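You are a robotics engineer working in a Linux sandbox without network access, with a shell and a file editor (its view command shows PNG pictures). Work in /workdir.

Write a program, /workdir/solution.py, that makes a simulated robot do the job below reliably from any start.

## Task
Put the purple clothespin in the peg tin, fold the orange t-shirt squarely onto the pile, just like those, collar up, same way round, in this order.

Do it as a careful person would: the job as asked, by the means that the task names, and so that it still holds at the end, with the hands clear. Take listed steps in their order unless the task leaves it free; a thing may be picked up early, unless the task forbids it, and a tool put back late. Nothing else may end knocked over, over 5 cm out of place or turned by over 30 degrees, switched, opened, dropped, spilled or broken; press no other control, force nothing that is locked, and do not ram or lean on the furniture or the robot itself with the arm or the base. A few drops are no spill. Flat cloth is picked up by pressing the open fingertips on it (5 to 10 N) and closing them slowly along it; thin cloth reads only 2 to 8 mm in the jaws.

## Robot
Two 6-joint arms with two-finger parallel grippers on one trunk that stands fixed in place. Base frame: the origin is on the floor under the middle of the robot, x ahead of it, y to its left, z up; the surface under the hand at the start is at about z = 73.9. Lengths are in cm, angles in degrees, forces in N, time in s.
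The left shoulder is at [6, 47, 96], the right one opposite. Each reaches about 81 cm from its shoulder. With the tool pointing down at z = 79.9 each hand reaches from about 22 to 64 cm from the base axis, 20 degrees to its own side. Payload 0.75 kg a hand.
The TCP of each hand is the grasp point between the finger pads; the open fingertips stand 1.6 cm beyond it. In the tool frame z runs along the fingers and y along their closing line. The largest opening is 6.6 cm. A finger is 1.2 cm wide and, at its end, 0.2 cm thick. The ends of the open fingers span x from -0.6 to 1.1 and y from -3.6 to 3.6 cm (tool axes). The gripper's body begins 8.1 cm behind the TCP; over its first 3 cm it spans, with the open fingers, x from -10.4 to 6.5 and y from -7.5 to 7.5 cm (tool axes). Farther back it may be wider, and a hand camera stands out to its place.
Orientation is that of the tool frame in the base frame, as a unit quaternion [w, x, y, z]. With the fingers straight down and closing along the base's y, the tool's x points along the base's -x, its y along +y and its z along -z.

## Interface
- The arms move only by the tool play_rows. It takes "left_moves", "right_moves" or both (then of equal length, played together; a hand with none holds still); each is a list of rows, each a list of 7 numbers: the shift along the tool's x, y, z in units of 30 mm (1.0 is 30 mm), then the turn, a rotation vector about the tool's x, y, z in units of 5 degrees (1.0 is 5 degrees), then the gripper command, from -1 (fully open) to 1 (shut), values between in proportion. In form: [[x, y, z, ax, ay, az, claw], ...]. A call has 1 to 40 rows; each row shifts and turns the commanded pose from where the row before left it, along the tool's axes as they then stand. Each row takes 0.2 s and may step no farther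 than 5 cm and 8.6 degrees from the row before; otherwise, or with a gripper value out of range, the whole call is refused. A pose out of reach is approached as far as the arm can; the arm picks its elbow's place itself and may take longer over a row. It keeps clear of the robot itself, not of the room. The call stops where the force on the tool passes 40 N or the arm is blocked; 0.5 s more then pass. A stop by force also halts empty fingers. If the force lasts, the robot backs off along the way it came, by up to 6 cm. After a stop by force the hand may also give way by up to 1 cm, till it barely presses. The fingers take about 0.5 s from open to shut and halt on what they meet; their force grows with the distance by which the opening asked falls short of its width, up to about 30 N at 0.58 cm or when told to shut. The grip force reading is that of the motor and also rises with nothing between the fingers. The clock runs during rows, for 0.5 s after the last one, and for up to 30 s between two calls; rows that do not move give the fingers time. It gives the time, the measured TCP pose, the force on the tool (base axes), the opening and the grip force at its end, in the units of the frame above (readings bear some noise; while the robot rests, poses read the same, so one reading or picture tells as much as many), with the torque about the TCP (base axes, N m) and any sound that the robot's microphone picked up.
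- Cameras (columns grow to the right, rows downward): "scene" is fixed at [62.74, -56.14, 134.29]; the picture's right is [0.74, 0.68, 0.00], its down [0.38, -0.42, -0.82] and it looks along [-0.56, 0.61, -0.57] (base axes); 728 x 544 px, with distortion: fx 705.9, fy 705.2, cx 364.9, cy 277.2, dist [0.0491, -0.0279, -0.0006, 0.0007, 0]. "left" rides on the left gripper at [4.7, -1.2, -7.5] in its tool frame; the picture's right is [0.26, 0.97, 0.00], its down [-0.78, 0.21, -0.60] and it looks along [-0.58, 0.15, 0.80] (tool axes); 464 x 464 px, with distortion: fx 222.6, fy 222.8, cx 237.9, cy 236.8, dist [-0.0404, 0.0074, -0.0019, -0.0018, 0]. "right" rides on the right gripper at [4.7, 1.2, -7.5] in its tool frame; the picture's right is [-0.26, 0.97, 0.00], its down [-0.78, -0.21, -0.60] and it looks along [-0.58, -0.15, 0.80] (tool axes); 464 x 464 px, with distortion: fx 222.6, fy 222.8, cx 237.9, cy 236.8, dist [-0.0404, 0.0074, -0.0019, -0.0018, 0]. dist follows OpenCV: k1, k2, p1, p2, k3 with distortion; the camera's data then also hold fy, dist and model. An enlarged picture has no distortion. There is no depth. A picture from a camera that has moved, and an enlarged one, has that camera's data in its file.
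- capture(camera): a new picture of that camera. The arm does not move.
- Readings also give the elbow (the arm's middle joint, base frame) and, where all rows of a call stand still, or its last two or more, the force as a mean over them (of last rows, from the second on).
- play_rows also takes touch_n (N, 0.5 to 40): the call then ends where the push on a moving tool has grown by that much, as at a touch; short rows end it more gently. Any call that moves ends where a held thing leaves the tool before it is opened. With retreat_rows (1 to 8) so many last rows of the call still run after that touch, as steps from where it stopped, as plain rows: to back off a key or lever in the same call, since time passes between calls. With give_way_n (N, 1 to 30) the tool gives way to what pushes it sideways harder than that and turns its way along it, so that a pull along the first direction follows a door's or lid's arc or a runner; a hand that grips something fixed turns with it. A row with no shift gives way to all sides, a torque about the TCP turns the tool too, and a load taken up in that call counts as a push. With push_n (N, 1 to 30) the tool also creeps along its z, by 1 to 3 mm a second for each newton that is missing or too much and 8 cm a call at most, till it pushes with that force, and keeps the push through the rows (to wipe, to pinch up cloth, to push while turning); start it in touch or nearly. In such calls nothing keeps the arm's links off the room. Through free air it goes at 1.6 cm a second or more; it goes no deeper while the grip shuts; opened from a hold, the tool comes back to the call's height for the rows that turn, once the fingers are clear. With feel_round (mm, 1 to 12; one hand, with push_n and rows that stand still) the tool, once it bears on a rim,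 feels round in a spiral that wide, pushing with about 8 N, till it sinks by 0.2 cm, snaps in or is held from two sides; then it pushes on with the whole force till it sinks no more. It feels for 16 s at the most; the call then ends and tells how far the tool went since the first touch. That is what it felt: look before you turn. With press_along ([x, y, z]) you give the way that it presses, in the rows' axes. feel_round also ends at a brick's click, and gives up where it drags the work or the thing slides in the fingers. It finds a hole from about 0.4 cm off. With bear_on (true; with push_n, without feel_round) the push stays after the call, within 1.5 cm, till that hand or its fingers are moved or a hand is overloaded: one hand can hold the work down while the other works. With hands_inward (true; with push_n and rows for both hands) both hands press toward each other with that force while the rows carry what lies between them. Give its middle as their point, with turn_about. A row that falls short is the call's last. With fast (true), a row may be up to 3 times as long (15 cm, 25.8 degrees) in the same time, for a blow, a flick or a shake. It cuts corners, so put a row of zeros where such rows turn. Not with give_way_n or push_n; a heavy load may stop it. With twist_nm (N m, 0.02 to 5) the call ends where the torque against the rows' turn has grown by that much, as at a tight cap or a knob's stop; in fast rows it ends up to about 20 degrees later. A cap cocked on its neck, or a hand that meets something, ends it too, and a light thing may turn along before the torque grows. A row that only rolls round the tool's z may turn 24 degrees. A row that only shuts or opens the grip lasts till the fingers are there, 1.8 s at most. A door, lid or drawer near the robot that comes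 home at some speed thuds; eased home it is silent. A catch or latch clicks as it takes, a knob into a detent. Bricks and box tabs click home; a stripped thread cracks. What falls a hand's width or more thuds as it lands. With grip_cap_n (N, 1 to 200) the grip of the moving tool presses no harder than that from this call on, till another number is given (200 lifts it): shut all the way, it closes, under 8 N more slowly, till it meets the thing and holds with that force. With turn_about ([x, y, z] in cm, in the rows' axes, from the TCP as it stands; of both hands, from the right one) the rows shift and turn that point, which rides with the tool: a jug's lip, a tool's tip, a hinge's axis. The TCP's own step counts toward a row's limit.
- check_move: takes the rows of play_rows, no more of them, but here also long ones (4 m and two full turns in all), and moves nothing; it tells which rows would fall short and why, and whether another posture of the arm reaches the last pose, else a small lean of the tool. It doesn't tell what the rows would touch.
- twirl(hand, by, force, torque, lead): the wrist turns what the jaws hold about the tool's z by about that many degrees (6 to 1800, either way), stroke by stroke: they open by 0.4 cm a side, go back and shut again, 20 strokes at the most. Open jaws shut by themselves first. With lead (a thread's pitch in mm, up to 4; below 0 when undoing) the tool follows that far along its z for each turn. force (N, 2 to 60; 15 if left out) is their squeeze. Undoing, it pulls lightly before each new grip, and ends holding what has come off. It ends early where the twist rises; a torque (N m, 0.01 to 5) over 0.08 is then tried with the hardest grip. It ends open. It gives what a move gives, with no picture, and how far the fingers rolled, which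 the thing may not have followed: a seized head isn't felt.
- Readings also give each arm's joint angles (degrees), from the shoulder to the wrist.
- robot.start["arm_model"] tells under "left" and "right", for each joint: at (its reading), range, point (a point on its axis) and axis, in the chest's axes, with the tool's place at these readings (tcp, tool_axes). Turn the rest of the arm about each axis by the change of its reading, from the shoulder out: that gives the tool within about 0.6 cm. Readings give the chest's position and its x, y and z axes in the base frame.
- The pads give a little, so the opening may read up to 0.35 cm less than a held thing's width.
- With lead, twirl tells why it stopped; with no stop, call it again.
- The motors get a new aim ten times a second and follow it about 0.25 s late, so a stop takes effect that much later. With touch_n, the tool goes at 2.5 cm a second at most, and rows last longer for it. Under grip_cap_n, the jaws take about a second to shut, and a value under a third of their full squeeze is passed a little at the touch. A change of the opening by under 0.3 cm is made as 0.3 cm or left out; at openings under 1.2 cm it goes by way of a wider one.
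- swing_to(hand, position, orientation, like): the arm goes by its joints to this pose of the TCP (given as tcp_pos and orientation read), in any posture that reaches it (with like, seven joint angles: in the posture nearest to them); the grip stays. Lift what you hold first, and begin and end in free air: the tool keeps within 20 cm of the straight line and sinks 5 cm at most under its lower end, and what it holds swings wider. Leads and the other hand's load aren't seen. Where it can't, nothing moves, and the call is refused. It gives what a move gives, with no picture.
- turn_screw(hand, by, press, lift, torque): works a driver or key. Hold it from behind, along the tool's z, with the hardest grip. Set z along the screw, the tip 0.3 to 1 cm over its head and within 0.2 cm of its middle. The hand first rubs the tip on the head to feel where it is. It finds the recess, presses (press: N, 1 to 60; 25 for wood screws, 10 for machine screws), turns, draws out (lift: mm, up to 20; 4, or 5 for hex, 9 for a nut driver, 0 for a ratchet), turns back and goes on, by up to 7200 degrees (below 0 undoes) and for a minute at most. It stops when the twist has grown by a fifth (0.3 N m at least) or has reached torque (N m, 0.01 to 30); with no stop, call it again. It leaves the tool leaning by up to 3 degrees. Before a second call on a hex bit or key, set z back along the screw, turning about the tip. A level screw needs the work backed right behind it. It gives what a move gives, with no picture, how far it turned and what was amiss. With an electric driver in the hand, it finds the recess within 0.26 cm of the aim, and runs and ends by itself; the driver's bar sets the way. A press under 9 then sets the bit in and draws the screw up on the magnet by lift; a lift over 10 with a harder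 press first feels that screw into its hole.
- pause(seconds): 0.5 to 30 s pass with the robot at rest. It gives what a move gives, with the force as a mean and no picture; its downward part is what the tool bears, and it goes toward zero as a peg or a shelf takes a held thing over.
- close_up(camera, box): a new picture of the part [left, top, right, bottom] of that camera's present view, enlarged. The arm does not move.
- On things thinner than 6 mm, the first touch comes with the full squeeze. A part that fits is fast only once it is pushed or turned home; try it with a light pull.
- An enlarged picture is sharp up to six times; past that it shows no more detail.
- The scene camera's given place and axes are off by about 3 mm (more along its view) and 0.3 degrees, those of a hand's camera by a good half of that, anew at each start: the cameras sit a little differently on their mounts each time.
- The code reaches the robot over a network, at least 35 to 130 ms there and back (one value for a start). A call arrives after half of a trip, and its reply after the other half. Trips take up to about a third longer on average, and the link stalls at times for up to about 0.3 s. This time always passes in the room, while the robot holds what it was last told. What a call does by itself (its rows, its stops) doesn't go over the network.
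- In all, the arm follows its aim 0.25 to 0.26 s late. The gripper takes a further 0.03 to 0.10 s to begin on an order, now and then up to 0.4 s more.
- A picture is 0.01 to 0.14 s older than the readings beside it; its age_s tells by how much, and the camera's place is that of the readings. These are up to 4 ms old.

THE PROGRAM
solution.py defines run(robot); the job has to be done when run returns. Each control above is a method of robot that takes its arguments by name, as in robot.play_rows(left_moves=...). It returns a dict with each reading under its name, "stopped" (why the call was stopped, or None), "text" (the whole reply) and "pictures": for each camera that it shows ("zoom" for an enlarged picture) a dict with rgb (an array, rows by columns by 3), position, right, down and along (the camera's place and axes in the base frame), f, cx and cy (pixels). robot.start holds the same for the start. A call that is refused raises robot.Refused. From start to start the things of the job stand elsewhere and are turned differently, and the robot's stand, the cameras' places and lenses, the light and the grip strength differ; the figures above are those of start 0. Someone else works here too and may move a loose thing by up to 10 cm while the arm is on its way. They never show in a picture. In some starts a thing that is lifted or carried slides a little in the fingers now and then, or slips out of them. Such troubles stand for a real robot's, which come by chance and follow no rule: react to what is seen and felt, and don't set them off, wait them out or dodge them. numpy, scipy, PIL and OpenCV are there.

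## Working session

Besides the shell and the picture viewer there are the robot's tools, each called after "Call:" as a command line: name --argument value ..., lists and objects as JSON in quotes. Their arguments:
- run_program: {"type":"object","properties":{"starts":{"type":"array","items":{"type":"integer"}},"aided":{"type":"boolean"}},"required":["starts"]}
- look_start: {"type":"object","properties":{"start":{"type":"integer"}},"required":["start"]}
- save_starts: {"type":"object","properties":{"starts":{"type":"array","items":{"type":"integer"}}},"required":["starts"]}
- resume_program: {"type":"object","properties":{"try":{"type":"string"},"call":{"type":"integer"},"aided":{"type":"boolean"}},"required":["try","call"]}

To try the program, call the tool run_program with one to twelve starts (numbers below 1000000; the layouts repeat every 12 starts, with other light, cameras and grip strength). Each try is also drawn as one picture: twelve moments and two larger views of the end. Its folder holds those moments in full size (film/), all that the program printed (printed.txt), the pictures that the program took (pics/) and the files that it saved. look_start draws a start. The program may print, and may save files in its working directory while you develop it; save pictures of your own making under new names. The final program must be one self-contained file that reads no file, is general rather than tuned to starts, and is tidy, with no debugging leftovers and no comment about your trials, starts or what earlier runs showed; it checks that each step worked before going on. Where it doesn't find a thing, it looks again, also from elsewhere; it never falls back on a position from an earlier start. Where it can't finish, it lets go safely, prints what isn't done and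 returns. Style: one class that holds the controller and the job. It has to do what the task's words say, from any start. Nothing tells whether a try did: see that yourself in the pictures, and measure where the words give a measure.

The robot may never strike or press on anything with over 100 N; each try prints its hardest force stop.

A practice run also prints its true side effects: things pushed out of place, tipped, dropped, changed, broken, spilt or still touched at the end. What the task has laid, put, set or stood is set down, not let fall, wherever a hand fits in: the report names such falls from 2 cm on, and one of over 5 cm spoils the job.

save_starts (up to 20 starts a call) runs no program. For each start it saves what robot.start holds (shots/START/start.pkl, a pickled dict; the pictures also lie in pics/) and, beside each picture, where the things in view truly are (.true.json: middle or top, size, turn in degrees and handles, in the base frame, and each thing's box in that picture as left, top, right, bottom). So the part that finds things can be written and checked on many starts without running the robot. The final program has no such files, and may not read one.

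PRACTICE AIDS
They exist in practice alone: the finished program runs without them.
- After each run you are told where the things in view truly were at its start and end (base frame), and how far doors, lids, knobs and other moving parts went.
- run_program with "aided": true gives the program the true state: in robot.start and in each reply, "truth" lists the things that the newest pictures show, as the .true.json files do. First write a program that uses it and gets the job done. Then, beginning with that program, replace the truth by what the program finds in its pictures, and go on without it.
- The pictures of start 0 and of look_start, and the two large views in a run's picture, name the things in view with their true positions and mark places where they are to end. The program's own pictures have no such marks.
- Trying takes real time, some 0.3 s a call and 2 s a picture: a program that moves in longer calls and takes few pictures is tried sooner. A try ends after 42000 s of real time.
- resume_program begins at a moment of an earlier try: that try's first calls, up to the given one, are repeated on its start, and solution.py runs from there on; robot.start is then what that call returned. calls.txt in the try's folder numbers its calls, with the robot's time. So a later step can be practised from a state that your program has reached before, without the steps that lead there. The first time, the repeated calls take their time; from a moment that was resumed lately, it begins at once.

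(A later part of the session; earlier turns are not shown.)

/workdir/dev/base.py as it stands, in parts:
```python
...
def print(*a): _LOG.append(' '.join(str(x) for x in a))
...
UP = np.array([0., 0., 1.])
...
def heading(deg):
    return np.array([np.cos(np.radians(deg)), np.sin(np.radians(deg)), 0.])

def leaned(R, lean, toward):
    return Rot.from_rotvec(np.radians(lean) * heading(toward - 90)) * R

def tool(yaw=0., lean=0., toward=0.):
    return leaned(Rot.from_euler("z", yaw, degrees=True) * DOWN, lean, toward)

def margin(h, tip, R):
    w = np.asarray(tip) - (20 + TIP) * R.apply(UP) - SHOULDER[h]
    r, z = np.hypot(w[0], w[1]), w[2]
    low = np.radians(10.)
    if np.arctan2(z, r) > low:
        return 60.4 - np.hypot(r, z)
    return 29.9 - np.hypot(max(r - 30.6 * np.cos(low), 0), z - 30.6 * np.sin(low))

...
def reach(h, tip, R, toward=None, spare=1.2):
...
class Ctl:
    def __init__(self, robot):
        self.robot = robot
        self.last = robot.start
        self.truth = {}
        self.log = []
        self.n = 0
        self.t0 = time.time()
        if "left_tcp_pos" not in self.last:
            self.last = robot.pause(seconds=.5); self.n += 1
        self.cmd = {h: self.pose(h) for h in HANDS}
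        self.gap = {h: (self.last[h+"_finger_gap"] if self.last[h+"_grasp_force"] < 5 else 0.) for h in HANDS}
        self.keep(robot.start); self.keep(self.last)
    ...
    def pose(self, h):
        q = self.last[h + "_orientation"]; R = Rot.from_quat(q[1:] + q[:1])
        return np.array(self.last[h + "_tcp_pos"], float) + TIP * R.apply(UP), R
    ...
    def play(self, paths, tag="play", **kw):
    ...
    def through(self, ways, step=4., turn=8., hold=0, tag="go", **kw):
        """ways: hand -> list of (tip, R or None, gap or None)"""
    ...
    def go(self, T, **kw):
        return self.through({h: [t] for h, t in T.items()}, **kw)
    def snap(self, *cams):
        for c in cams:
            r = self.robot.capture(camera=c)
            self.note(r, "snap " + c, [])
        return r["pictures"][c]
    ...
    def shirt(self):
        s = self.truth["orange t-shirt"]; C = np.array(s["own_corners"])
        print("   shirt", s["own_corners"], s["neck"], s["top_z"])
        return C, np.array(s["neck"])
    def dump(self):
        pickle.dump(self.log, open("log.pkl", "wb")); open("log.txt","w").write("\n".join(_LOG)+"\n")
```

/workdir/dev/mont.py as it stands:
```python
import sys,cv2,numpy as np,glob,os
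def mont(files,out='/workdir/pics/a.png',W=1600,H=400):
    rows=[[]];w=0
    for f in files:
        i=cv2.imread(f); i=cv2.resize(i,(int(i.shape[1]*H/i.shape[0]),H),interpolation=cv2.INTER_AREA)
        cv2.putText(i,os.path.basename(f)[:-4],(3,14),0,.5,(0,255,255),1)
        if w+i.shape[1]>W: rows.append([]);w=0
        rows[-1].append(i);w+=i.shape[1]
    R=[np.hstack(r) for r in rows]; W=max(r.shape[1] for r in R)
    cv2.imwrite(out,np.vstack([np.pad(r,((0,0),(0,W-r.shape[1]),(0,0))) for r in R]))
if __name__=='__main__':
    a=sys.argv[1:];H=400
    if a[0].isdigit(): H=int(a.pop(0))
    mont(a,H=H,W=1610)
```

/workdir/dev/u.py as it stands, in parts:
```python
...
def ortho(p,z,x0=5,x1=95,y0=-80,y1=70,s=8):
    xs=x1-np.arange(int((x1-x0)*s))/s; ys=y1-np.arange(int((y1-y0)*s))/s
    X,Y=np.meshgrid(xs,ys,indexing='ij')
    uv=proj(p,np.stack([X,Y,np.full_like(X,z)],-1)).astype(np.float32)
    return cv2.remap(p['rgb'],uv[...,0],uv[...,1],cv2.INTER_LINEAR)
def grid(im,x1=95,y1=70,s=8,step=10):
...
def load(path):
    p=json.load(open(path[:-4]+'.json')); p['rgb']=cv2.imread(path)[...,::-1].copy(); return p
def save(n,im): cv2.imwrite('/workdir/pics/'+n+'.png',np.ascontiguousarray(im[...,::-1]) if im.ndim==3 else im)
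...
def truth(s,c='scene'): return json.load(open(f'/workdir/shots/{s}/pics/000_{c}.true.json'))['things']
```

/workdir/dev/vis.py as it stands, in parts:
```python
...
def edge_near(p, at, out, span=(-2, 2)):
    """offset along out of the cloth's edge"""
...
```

```bash
cd /workdir; cat > dev/f1.py <<'EOF'

SIDE = {"left": 1, "right": -1}
def frame(o, yaw):
    return lambda u, v, w=0.: np.asarray(o) + u * heading(yaw) + v * heading(yaw + 90) + w * UP
def ang(d): return np.degrees(np.arctan2(d[1], d[0]))

def press(c, hands, push):
    for k in range(4):
        f0 = {h: c.pose(h)[0] for h in hands}
        c.play({h: [(*c.cmd[h], c.gap[h])] * (6 if k == 0 else 3) for h in hands}, "press", push_n=push)
        if all(c.last[h + "_force"][2] > push * .65 for h in hands): break

def take(c, G, gap=4.2, outside=.8, push=6):
    """G: hand -> (edge point, outward normal, R)"""
    G = dict(G); E = {h: np.array(G[h][0]) for h in G}; todo = list(G)
    def tip(h, w):
        _, n, R = G[h]; y = R.apply([0, 1, 0]); y = y * np.sign(y @ n)
        return E[h] + n * outside - y * gap / 2 - R.apply(UP) * w
    for attempt in range(3):
        c.through({h: [(tip(h, 5), reach(h, tip(h, 5), G[h][2]), 5.8), (tip(h, 2.), G[h][2])] for h in todo}, hold=1, tag="hover")
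        err = {}
        for h in todo:
            d = edge_near(c.snap(h), E[h], G[h][1], (-1.3, 1.3)); print("edge", h, d, "margin", margin(h, tip(h, 0), G[h][2]))
            err[h] = (c.pose(h)[0] - c.cmd[h][0]) * [1, 1, 0] * .6
            E[h] = E[h] + (d or 0) * G[h][1]
        c.go({h: (tip(h, .8) - err[h], None, gap) for h in todo})
        press(c, todo, push)
        c.snap(*todo)
        c.play({h: [(*c.cmd[h], g) for g in list(np.arange(gap - .7, 1.2, -.7)) + [0]] for h in todo}, "close", push_n=push)
        c.go({h: (c.pose(h)[0] + UP * 1.5 - G[h][2].apply(UP) * .5,) for h in todo}, step=1, tag="lift")
        c.snap(*todo)
        print("RES", [(h, c.last[h + "_finger_gap"], c.last[h + "_grasp_force"]) for h in todo])
        todo = [h for h in todo if c.last[h + "_finger_gap"] < .08]
        if not todo: break
        outside -= .7
    return E

def settle(c, hands):
    T = {h: c.cmd[h] for h in hands}
    c.go({h: (c.cmd[h][0] - .8 * (c.pose(h)[0] - c.cmd[h][0]),) for h in hands}, tag="settle")

def side(c, s, o, yaw, o2, yaw2, half=9.1):
    A, B = ("left", "right") if s > 0 else ("right", "left")
    F, G = frame(o, yaw), frame(o2, yaw2)
    pts = {A: (32.2, 24.3), B: (1.8, 16.65)}
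    def ori(h, p, y, a=0):
        k = np.cos(np.radians(a))
        if h == A: return reach(h, p, leaned(tool(y + s * 29 * k, 20, y + s * 29 * k), 6 * k, y + s * (29 * k - 90)))
        return reach(h, p, leaned(tool(y, np.clip((27 - p[0]) * 5, 0, 30), y + 180), 6 * k, y - 90 * s))
    take(c, {h: (F(u, s * v), heading(yaw + s * (119 if h == A else 90)), ori(h, F(u, s * (v - 1.3), 1), yaw)) for h, (u, v) in pts.items()})
    def at(Fr, y, h, a, k=1.):
        u, v = pts[h]; L = v - half - 1.
        p = Fr(u, s * (half + L * np.cos(np.radians(a))), k * L * np.sin(np.radians(a)) + .5 + a / 180 * .7)
        return p, ori(h, p, y, a)
    c.through({h: [at(frame(np.array(o) * (1 - t) + np.array(o2) * t, yaw + (yaw2 - yaw) * t), yaw + (yaw2 - yaw) * t, h, 30) for t in np.linspace(0, 1, 4)] for h in pts}, step=2.5, tag="drag")
    c.snap("scene"); c.shirt()
    c.through({h: [at(G, yaw2, h, a, .85) for a in range(60, 181, 15)] for h in pts}, step=2.5, tag="fold", hold=1)
    c.snap("scene", A); c.shirt()
    out = -s * heading(yaw2 + 90)
    def off(h, d): 
        p = c.cmd[h][0] + d
        return p, reach(h, p, c.cmd[h][1], spare=.5)
    c.through({h: [(None, None, 1.6), off(h, out * 1.2 + UP * .8), off(h, out * 1. + UP * 3 - 3 * c.cmd[h][1].apply(UP))] for h in pts}, step=2, tag="release")
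    c.go({"left": ([38, 25, 92], tool()), "right": ([38, -25, 92], tool())}, step=4.5)
    c.snap("scene"); c.shirt()

def half(c, o, yaw, z):
    F = frame(o, yaw); S = SIDE
    def ori(h, p, y, t=0): return reach(h, p, leaned(tool(y - 90 * S[h], 33, y - 90 * S[h]), t, y))
    W = 6.5
    take(c, {h: (F(0, s * W), heading(yaw + 180), ori(h, F(1, s * W), yaw, 5)) for h, s in S.items()}, gap=4.8)
    G = frame([27, 0, z], 0)
    c.through({h: [(G(u, s * W + (1 - t) * o[1], w), ori(h, G(u, s * W, w), 0)) for u, w, t in [(1, 6, .4), (0, 22, 1)]] for h, s in S.items()}, step=2.5, tag="lift")
    c.snap("left", "right", "scene"); C, N = c.shirt()
    y2 = ang(N - [27, 0, z]); G = frame([N[0], N[1], z], y2)
    c.through({h: [(G(u, s * W, w), ori(h, G(u, s * W, w), y2)) for u, w in [(-22, 20), (-13, 17), (-6, 10.5)]] for h, s in S.items()}, step=2.5, tag="over")
    c.snap("left", "right", "scene"); C, N = c.shirt(); G = frame([N[0], N[1], z], y2)
    c.through({h: [(G(u, s * W, w), ori(h, G(u, s * W, w), y2)) for u, w in [(-3, 6), (-1.5, 2)]] for h, s in S.items()}, step=2.5, tag="over", hold=1)
    c.snap("left", "right"); C, N = c.shirt()
    def off(h, d): 
        p = c.cmd[h][0] + d
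        return p, reach(h, p, c.cmd[h][1], spare=.5)
    c.through({h: [(None, None, 2.2), off(h, [2, 0, .5]), off(h, [2, 4 * s, 7])] for h, s in S.items()}, step=2, tag="release")
    c.go({"left": ([30, 35, 100], tool()), "right": ([35, -22, 95], tool(90))}, step=4.5)
    c.snap("scene"); c.shirt()

def folds(c):
    C, N = c.shirt(); z = C[0, 2] - .15
    o = (C[0] + C[1]) / 2; o[2] = z; yaw = ang(N - o)
    c.go({"left": ([40, 22, 92], tool()), "right": ([40, -22, 92], tool())})
    s = 1 if o[1] < 0 else -1
    side(c, s, o, yaw, [27, 5.5 * s, z], 6 * s)
    C, N = c.shirt(); K = C[0] if s > 0 else C[1]
    yaw = ang(N - K) - s * ang([43.5, 16.65]); o = K + s * 16.65 * heading(yaw + 90); o[2] = z
    print(o, yaw)
    side(c, -s, o, yaw, [27, -5 * s, z], -2 * s)
    C, N = c.shirt()
    o = (C[0] + C[1]) / 2; o[2] = z; yaw = ang(N - o)
    print(o, yaw)
    half(c, o, yaw, z)
EOF
cat dev/base.py dev/vis.py dev/f1.py - > solution.py <<'EOF'

def run(robot):
    c = Ctl(robot)
    try: folds(c)
    finally: c.dump()
EOF
```

```text
(no output)
```

Call:
run_program --starts '[1,2,11]' --aided true

```text
start 1: the program ran to its end; ended at 113 s after 82 calls; force stops 0; side effects: none; picture: runs/008_start1/film.png
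truly, at the start (base frame, cm): purple clothespin middle [29.1, 24.8, 74.3], turned 60.0 degrees; peg tin top [26.7, -49.7, 74.3], turned -179.0 degrees; orange t-shirt middle [46.8, -11.0, 74.1], its own corners (two of the hem, then the upper outer ends) [[22.4, -25.9, 74.0], [24.9, 7.3, 74.1], [60.1, 13.3, 74.1], [56.4, -37.1, 74.1]], the middle of its top edge [67.0, -12.5, 74.0], 100% lying open; folded child t-shirt middle [50.0, -51.2, 77.0], turned -111.0 degrees; folded child t-shirt middle [49.9, -50.8, 74.8], turned -113.0 degrees; peg tin middle [26.7, -49.7, 75.9], turned -89.0 degrees; clothespin jaw middle [29.9, 24.5, 74.3], turned to -0.0 degrees (shut 0.0, open 14.0)
truly, at the end (base frame, cm): purple clothespin middle [29.1, 24.8, 74.3], turned 60.0 degrees; orange t-shirt middle [45.2, -3.0, 75.0], its own corners (two of the hem, then the upper outer ends) [[57.0, -3.6, 74.0], [57.4, -5.2, 74.7], [45.6, -10.8, 74.6], [49.1, 3.3, 75.1]], the middle of its top edge [54.1, -4.5, 74.0], 25% lying open; clothespin jaw middle [29.9, 24.5, 74.3], turned to -0.0 degrees (shut 0.0, open 14.0); peg tin middle [26.7, -49.7, 75.9], turned -89.0 degrees; folded child t-shirt middle [50.0, -51.2, 77.0], turned -111.0 degrees; folded child t-shirt middle [49.9, -50.8, 74.8], turned -113.0 degrees
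truly, parts that move: clothespin jaw turns from 0 (shut) to 14 (open) degrees: -0 at the start, -0 to -0 on the way, -0 at the end

start 2: the program ran to its end; ended at 114 s after 82 calls; force stops 0; side effects: none; picture: runs/008_start2/film.png
truly, at the start (base frame, cm): purple clothespin middle [38.0, 25.7, 75.4], turned -161.0 degrees; peg tin top [33.8, -42.2, 75.4], turned 170.0 degrees; orange t-shirt middle [47.2, -10.3, 75.2], its own corners (two of the hem, then the upper outer ends) [[22.8, -25.1, 75.1], [25.5, 8.1, 75.2], [60.6, 13.9, 75.3], [56.6, -36.4, 75.3]], the middle of its top edge [67.4, -12.0, 75.1], 100% lying open; peg tin middle [33.8, -42.2, 77.0], turned -100.0 degrees; clothespin jaw middle [37.7, 26.4, 75.4], turned to -0.0 degrees (shut 0.0, open 14.0); folded child t-shirt middle [55.9, -51.4, 78.1], turned -122.0 degrees; folded child t-shirt middle [55.8, -50.5, 76.0], turned -125.0 degrees
truly, at the end (base frame, cm): purple clothespin middle [38.0, 25.7, 75.4], turned -161.0 degrees; peg tin top [33.8, -42.2, 75.4], turned 170.0 degrees; orange t-shirt middle [44.5, -6.7, 76.6], its own corners (two of the hem, then the upper outer ends) [[47.1, -8.7, 79.4], [44.7, -14.4, 79.0], [48.2, -10.5, 75.7], [48.8, -1.9, 77.3]], the middle of its top edge [55.9, -5.6, 75.1], 26% lying open; clothespin jaw middle [37.7, 26.4, 75.4], turned to -0.0 degrees (shut 0.0, open 14.0); peg tin middle [33.8, -42.2, 77.0], turned -100.0 degrees; folded child t-shirt middle [55.9, -51.4, 78.1], turned -122.0 degrees; folded child t-shirt middle [55.8, -50.5, 76.0], turned -125.0 degrees
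truly, parts that move: clothespin jaw turns from 0 (shut) to 14 (open) degrees: -0 at the start, -0 to -0 on the way, -0 at the end

start 11: the program ran to its end; ended at 94 s after 83 calls; force stops 0; side effects: none; picture: runs/008_start11/film.png
truly, at the start (base frame, cm): purple clothespin middle [52.8, 24.0, 74.5], turned 88.0 degrees; peg tin top [33.3, -41.8, 74.4], turned 179.0 degrees; orange t-shirt middle [50.6, -12.0, 74.2], its own corners (two of the hem, then the upper outer ends) [[26.6, -27.5, 74.2], [28.3, 5.8, 74.2], [63.4, 12.6, 74.3], [60.7, -37.8, 74.3]], the middle of its top edge [70.8, -13.1, 74.2], 100% lying open; peg tin middle [33.3, -41.8, 76.0], turned -91.0 degrees; folded child t-shirt middle [54.3, -55.1, 77.1], turned -87.0 degrees; folded child t-shirt middle [54.3, -54.3, 75.0], turned -90.0 degrees; clothespin jaw middle [53.6, 24.1, 74.5], turned to -0.0 degrees (shut 0.0, open 14.0)
truly, at the end (base frame, cm): purple clothespin middle [52.8, 24.0, 74.5], turned 88.0 degrees; peg tin top [33.3, -41.8, 74.4], turned 179.0 degrees; orange t-shirt middle [45.3, 0.8, 75.4], its own corners (two of the hem, then the upper outer ends) [[36.5, 4.8, 76.7], [55.0, -5.1, 74.5], [48.0, -5.7, 75.1], [51.0, 4.5, 75.0]], the middle of its top edge [55.5, -3.4, 74.2], 26% lying open; peg tin middle [33.3, -41.8, 76.0], turned -91.0 degrees; clothespin jaw middle [53.6, 24.1, 74.5], turned to -0.0 degrees (shut 0.0, open 14.0); folded child t-shirt middle [54.3, -55.1, 77.1], turned -87.0 degrees; folded child t-shirt middle [54.3, -54.3, 75.0], turned -90.0 degrees
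truly, parts that move: clothespin jaw turns from 0 (shut) to 14 (open) degrees: -0 at the start, -0 to -0 on the way, -0 at the end
```

```bash
cd /workdir; grep -hE 'RES|edge|stopped|!!' runs/008*/log.txt | cut -c1-120; python3 dev/mont.py 300 $(for s in 1 2 11; do ls runs/008_start$s/pics/*scene.png | tail -n +3 | sed -n '2p;5,8p'; done)
```

```text
edge left 1.3499999999999812 margin 1.420791332115929
edge right 0.39999999999998453 margin 1.066776091228892
RES [('left', 0.41, 9.4), ('right', 0.24, 32.8)]
edge right 1.1999999999999817 margin 3.976665947660308
edge left -0.7000000000000115 margin 1.0854206763627658
RES [('right', 0.41, 9.8), ('left', 0.54, 6.9)]
edge left 0.42499999999998445 margin 15.910082426169836
edge right None margin 20.691889687815312
RES [('left', 0.58, 21.0), ('right', 0.0, 24.5)]
edge right None margin 20.67930897255163
RES [('right', 0.0, 26.4)]
edge right None margin 20.636644633187878
RES [('right', 0.14, 32.8)]
edge left 0.44999999999998436 margin 0.7169051489104454
edge right -0.45000000000001245 margin 1.2165261859637333
RES [('left', 0.18, 33.1), ('right', 0.34, 33.5)]
edge right 1.2999999999999814 margin 4.5904252541376565
edge left 0.5499999999999841 margin 1.1797355658899917
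RES [('right', 0.2, 32.5), ('left', 0.47, 7.5)]
edge left 1.2499999999999816 margin 16.599664910944362
edge right None margin 20.756966803098123
RES [('left', 0.31, 33.0), ('right', 0.0, 25.9)]
edge right None margin 20.656929199957247
RES [('right', 0.0, 25.5)]
edge right None margin 20.528637340238973
RES [('right', 0.0, 24.3)]
edge left 1.0499999999999823 margin 1.5664309397777956
edge right -0.550000000000012 margin 1.1155335502627857
RES [('left', 0.23, 28.0), ('right', 0.28, 27.9)]
edge right 1.6499999999999801 margin 4.21847385070307
edge left -0.20000000000001333 margin 1.1282196033522922
RES [('right', 0.17, 28.1), ('left', 0.28, 27.7)]
edge left None margin 17.31608436438112
edge right None margin 21.53584981954202
RES [('left', 0.0, 21.3), ('right', 0.18, 28.0)]
edge left None margin 17.078538290602815
RES [('left', 0.0, 21.5)]
edge left None margin 16.830354910384138
RES [('left', 0.0, 21.8)]
```

View /workdir/pics/a.png

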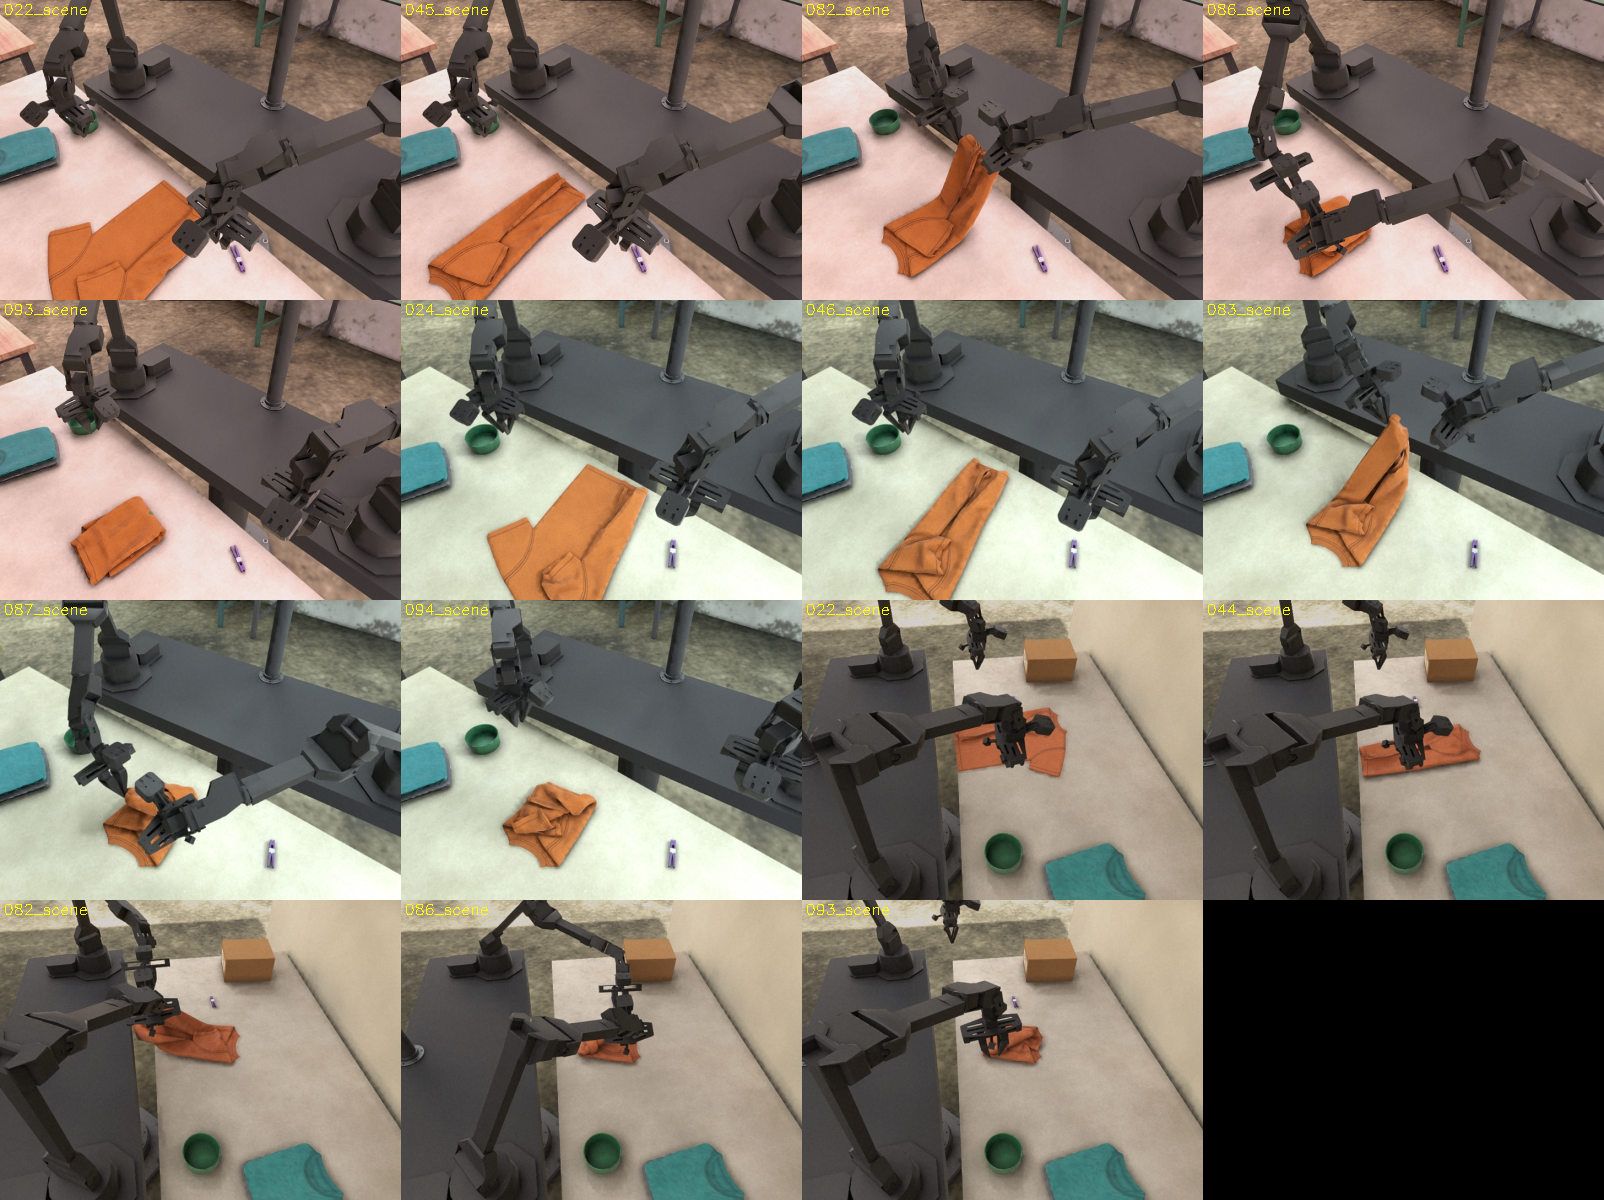

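```bash
cd /workdir/dev; grep -A2 -E '^[0-9]+ (drag|fold)' ../runs/008_start1/log.txt | cut -c1-90; grep shirt ../runs/008_start1/log.txt | head -8; grep -E '^[0-9]+ [^s]' ../runs/008_start1/log.txt | head -12 | tr '\n' ';'; python3 -c "
from u import *
top=[];bot=[]
for s in (1,2,11):
    L=pickle.load(open(f'../runs/008_start{s}/log.pkl','rb')); z=truth(s)[0]['foot_top_z'][0]
    sc=[i for i,x in enumerate(L) if x[0]=='snap scene']
    if s<3:
        for k in (2,5): top.append(grid(ortho(L[sc[k]][1]['pictures']['scene'],z+.5,20,78,-25,25,8),78,25,8,5))
    hs=[x[1]['pictures'][x[0][5:]]['rgb'] for x in L[sc[5]+1:] if x[0].startswith('snap')][:6]
    bot.append(cv2.resize(np.hstack(hs),(1600,266),interpolation=cv2.INTER_AREA))
save('a',np.vstack([np.hstack(top)]+bot))
"
```

```text
13 drag t=20.2 w=137 
    l p=[56.43 29.54 78.97] d=[-0.35 -0.61 -2.6 ] dr=[-0.5  1.3  0.1] lean=19 F=[2.1, -2.5
    r p=[28.31 20.01 77.07] d=[ 1.07 -0.37 -0.68] dr=[-1.4 -0.5 -0.6] lean=34 F=[-0.6, -3.
--
15 fold t=25.3 w=185 
    l p=[60.25  4.14 76.89] d=[0.7  0.34 1.84] dr=[-0.2 -1.1  0.3] lean=35 F=[0.9, -1.0, 0
    r p=[28.43  7.97 74.36] d=[-0.1  -0.26 -0.69] dr=[-1.4 -0.5  0.1] lean=5 F=[0.6, 3.3, 
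--
33 drag t=53.5 w=440 
    r p=[ 58.96 -27.43  79.49] d=[ 0.53  0.07 -2.08] dr=[ 2.   1.  -0.8] lean=19 F=[3.6, 2
    l p=[ 28.96 -19.7   79.68] d=[0.68 0.12 1.94] dr=[-0.3 -0.3  0.2] lean=35 F=[0.1, 2.4,
--
35 fold t=58.4 w=507 
    r p=[59.99 -1.38 76.66] d=[ 0.63 -0.36  1.61] dr=[ 0.2 -1.4  0.3] lean=42 F=[0.9, 0.5,
    l p=[28.19 -8.32 74.66] d=[-0.52 -0.7  -0.39] dr=[-0.7  0.1 -0.4] lean=7 F=[0.2, -3.5,
   shirt [[22.4, -25.9, 74.0], [24.9, 7.3, 74.1], [60.1, 13.3, 74.1], [56.4, -37.1, 74.1]] [67.0, -12.5, 74.0] 74.6
   shirt [[24.8, -10.0, 74.0], [26.4, 19.3, 77.6], [58.6, 31.0, 79.6], [59.6, -18.2, 74.1]] [67.8, 7.2, 74.0] 80.1
   shirt [[24.8, -9.6, 74.0], [27.0, 7.6, 75.6], [62.3, 2.9, 78.7], [59.7, -18.1, 74.0]] [67.5, 7.5, 74.0] 78.7
   shirt [[24.6, -9.1, 74.0], [26.5, 5.8, 75.2], [61.1, -0.8, 75.1], [59.3, -18.0, 74.0]] [67.5, 7.5, 74.0] 76.2
   shirt [[24.6, -9.1, 74.0], [26.5, 5.8, 75.2], [61.1, -0.8, 75.1], [59.3, -18.0, 74.0]] [67.5, 7.5, 74.0] 76.2
   shirt [[26.5, -20.9, 79.6], [26.2, -9.1, 75.5], [60.6, -13.1, 75.1], [61.0, -28.3, 80.2]] [67.4, -4.7, 74.0] 80.8
   shirt [[26.1, -9.3, 74.6], [26.2, -8.4, 74.2], [60.5, -13.0, 74.9], [61.4, -0.1, 77.6]] [67.4, -4.8, 74.0] 77.6
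   shirt [[25.8, -7.6, 77.5], [26.1, -6.9, 74.9], [60.5, -13.1, 74.8], [60.4, 1.6, 75.5]] [67.4, -4.8, 74.0] 77.8
1 go t=2.0 w=1 ;2 hover t=4.8 w=3 ;5 go t=6.3 w=7 ;6 press t=8.2 w=16 ;9 close t=15.6 w=93 ;10 lift t=16.8 w=107 ;13 drag t=20.2 w=137 ;15 fold t=25.3 w=185 ;18 release t=27.5 w=210 ;19 go t=29.7 w=212 ;21 hover t=32.8 w=215 ;24 go t=34.4 w=217 ;
```

View /workdir/pics/a.png

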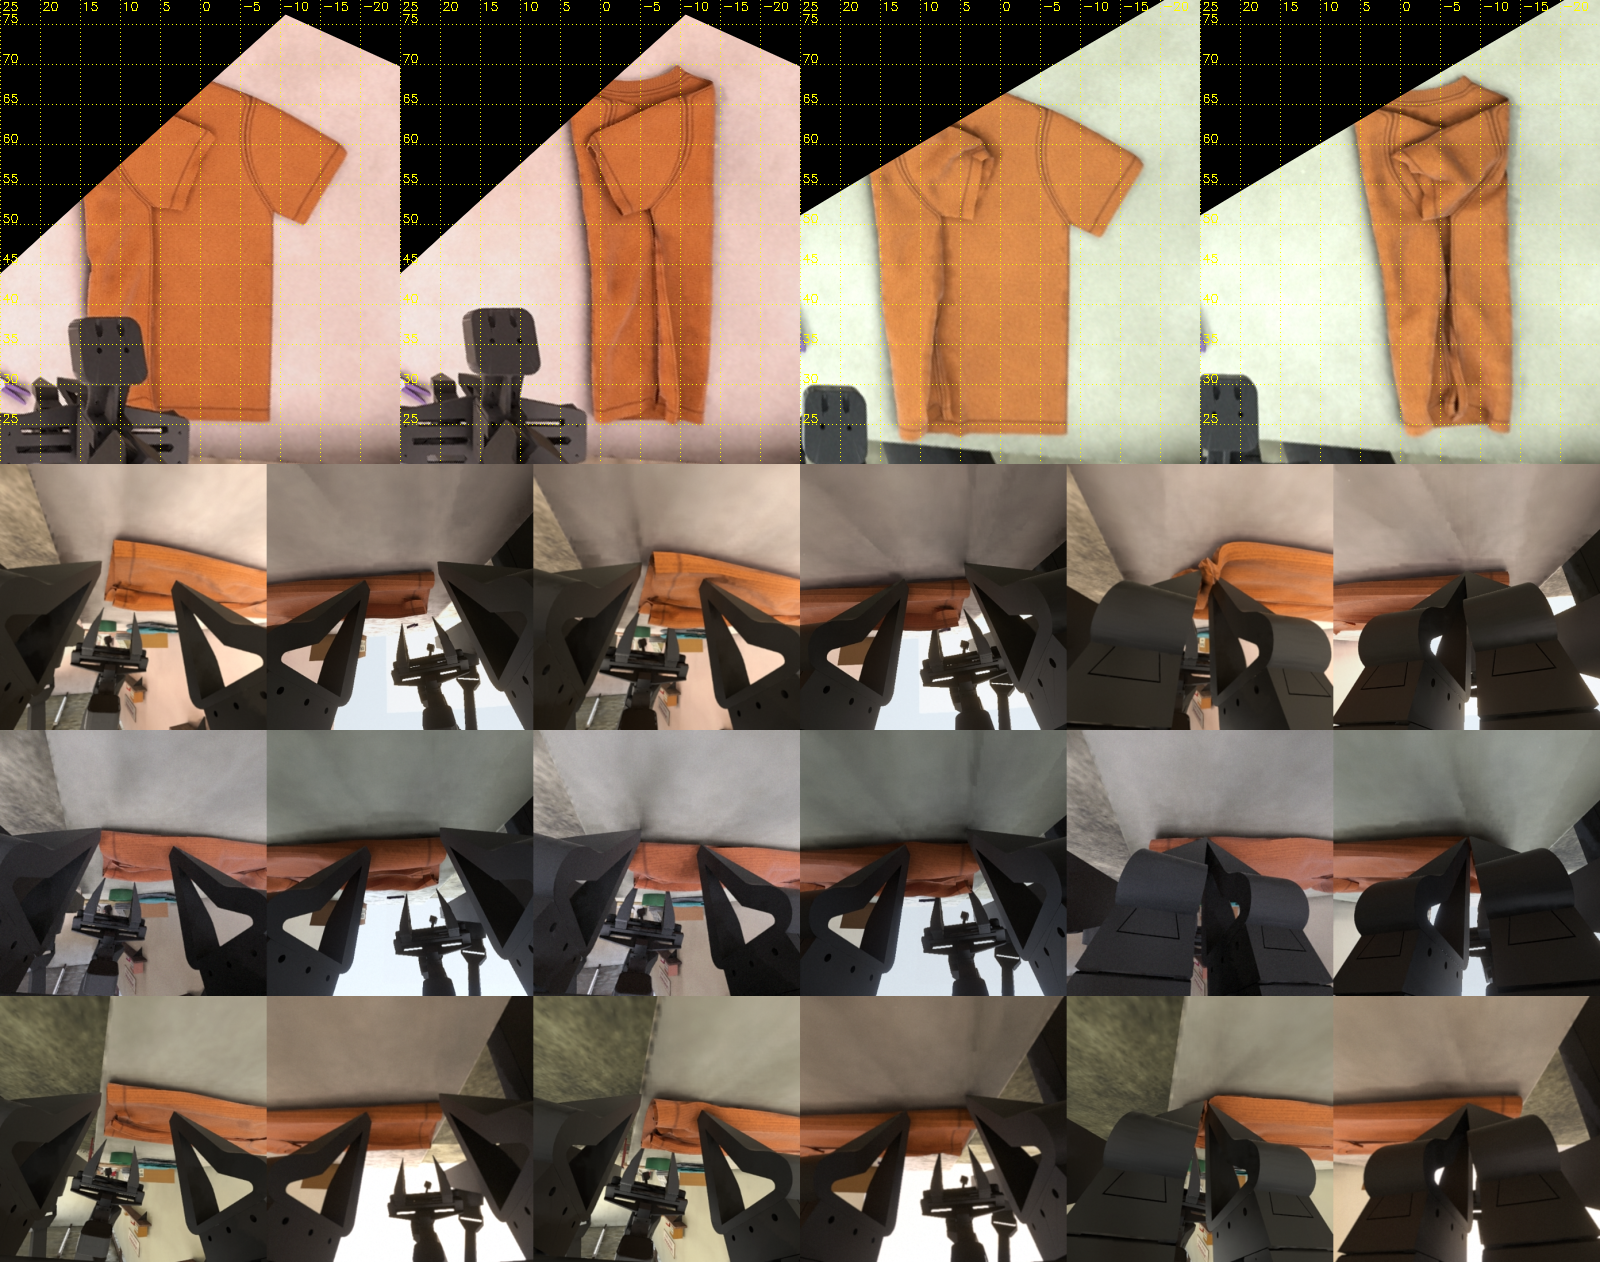

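```bash
cd /workdir/dev; python3 -c "
from u import *
bot=[]
for s in (1,2,11):
    L=pickle.load(open(f'../runs/008_start{s}/log.pkl','rb'))
    sc=[i for i,x in enumerate(L) if x[0]=='snap scene']
    for h,a,b in(('left',0,sc[2]),('right',sc[2],sc[5])):
        o='right' if h=='left' else 'left'
        hs=[x[1]['pictures'][h]['rgb'][20:340,70:390] for x in L[a:b] if x[0]=='snap '+h][1:]+[x[1]['pictures'][o]['rgb'][20:340,70:390] for x in L[a:b] if x[0]=='snap '+o][1:]
        bot.append(cv2.resize(np.hstack(hs),(1200,240),interpolation=cv2.INTER_AREA))
save('a',np.vstack(bot))
"
```

```text
(no output)
```

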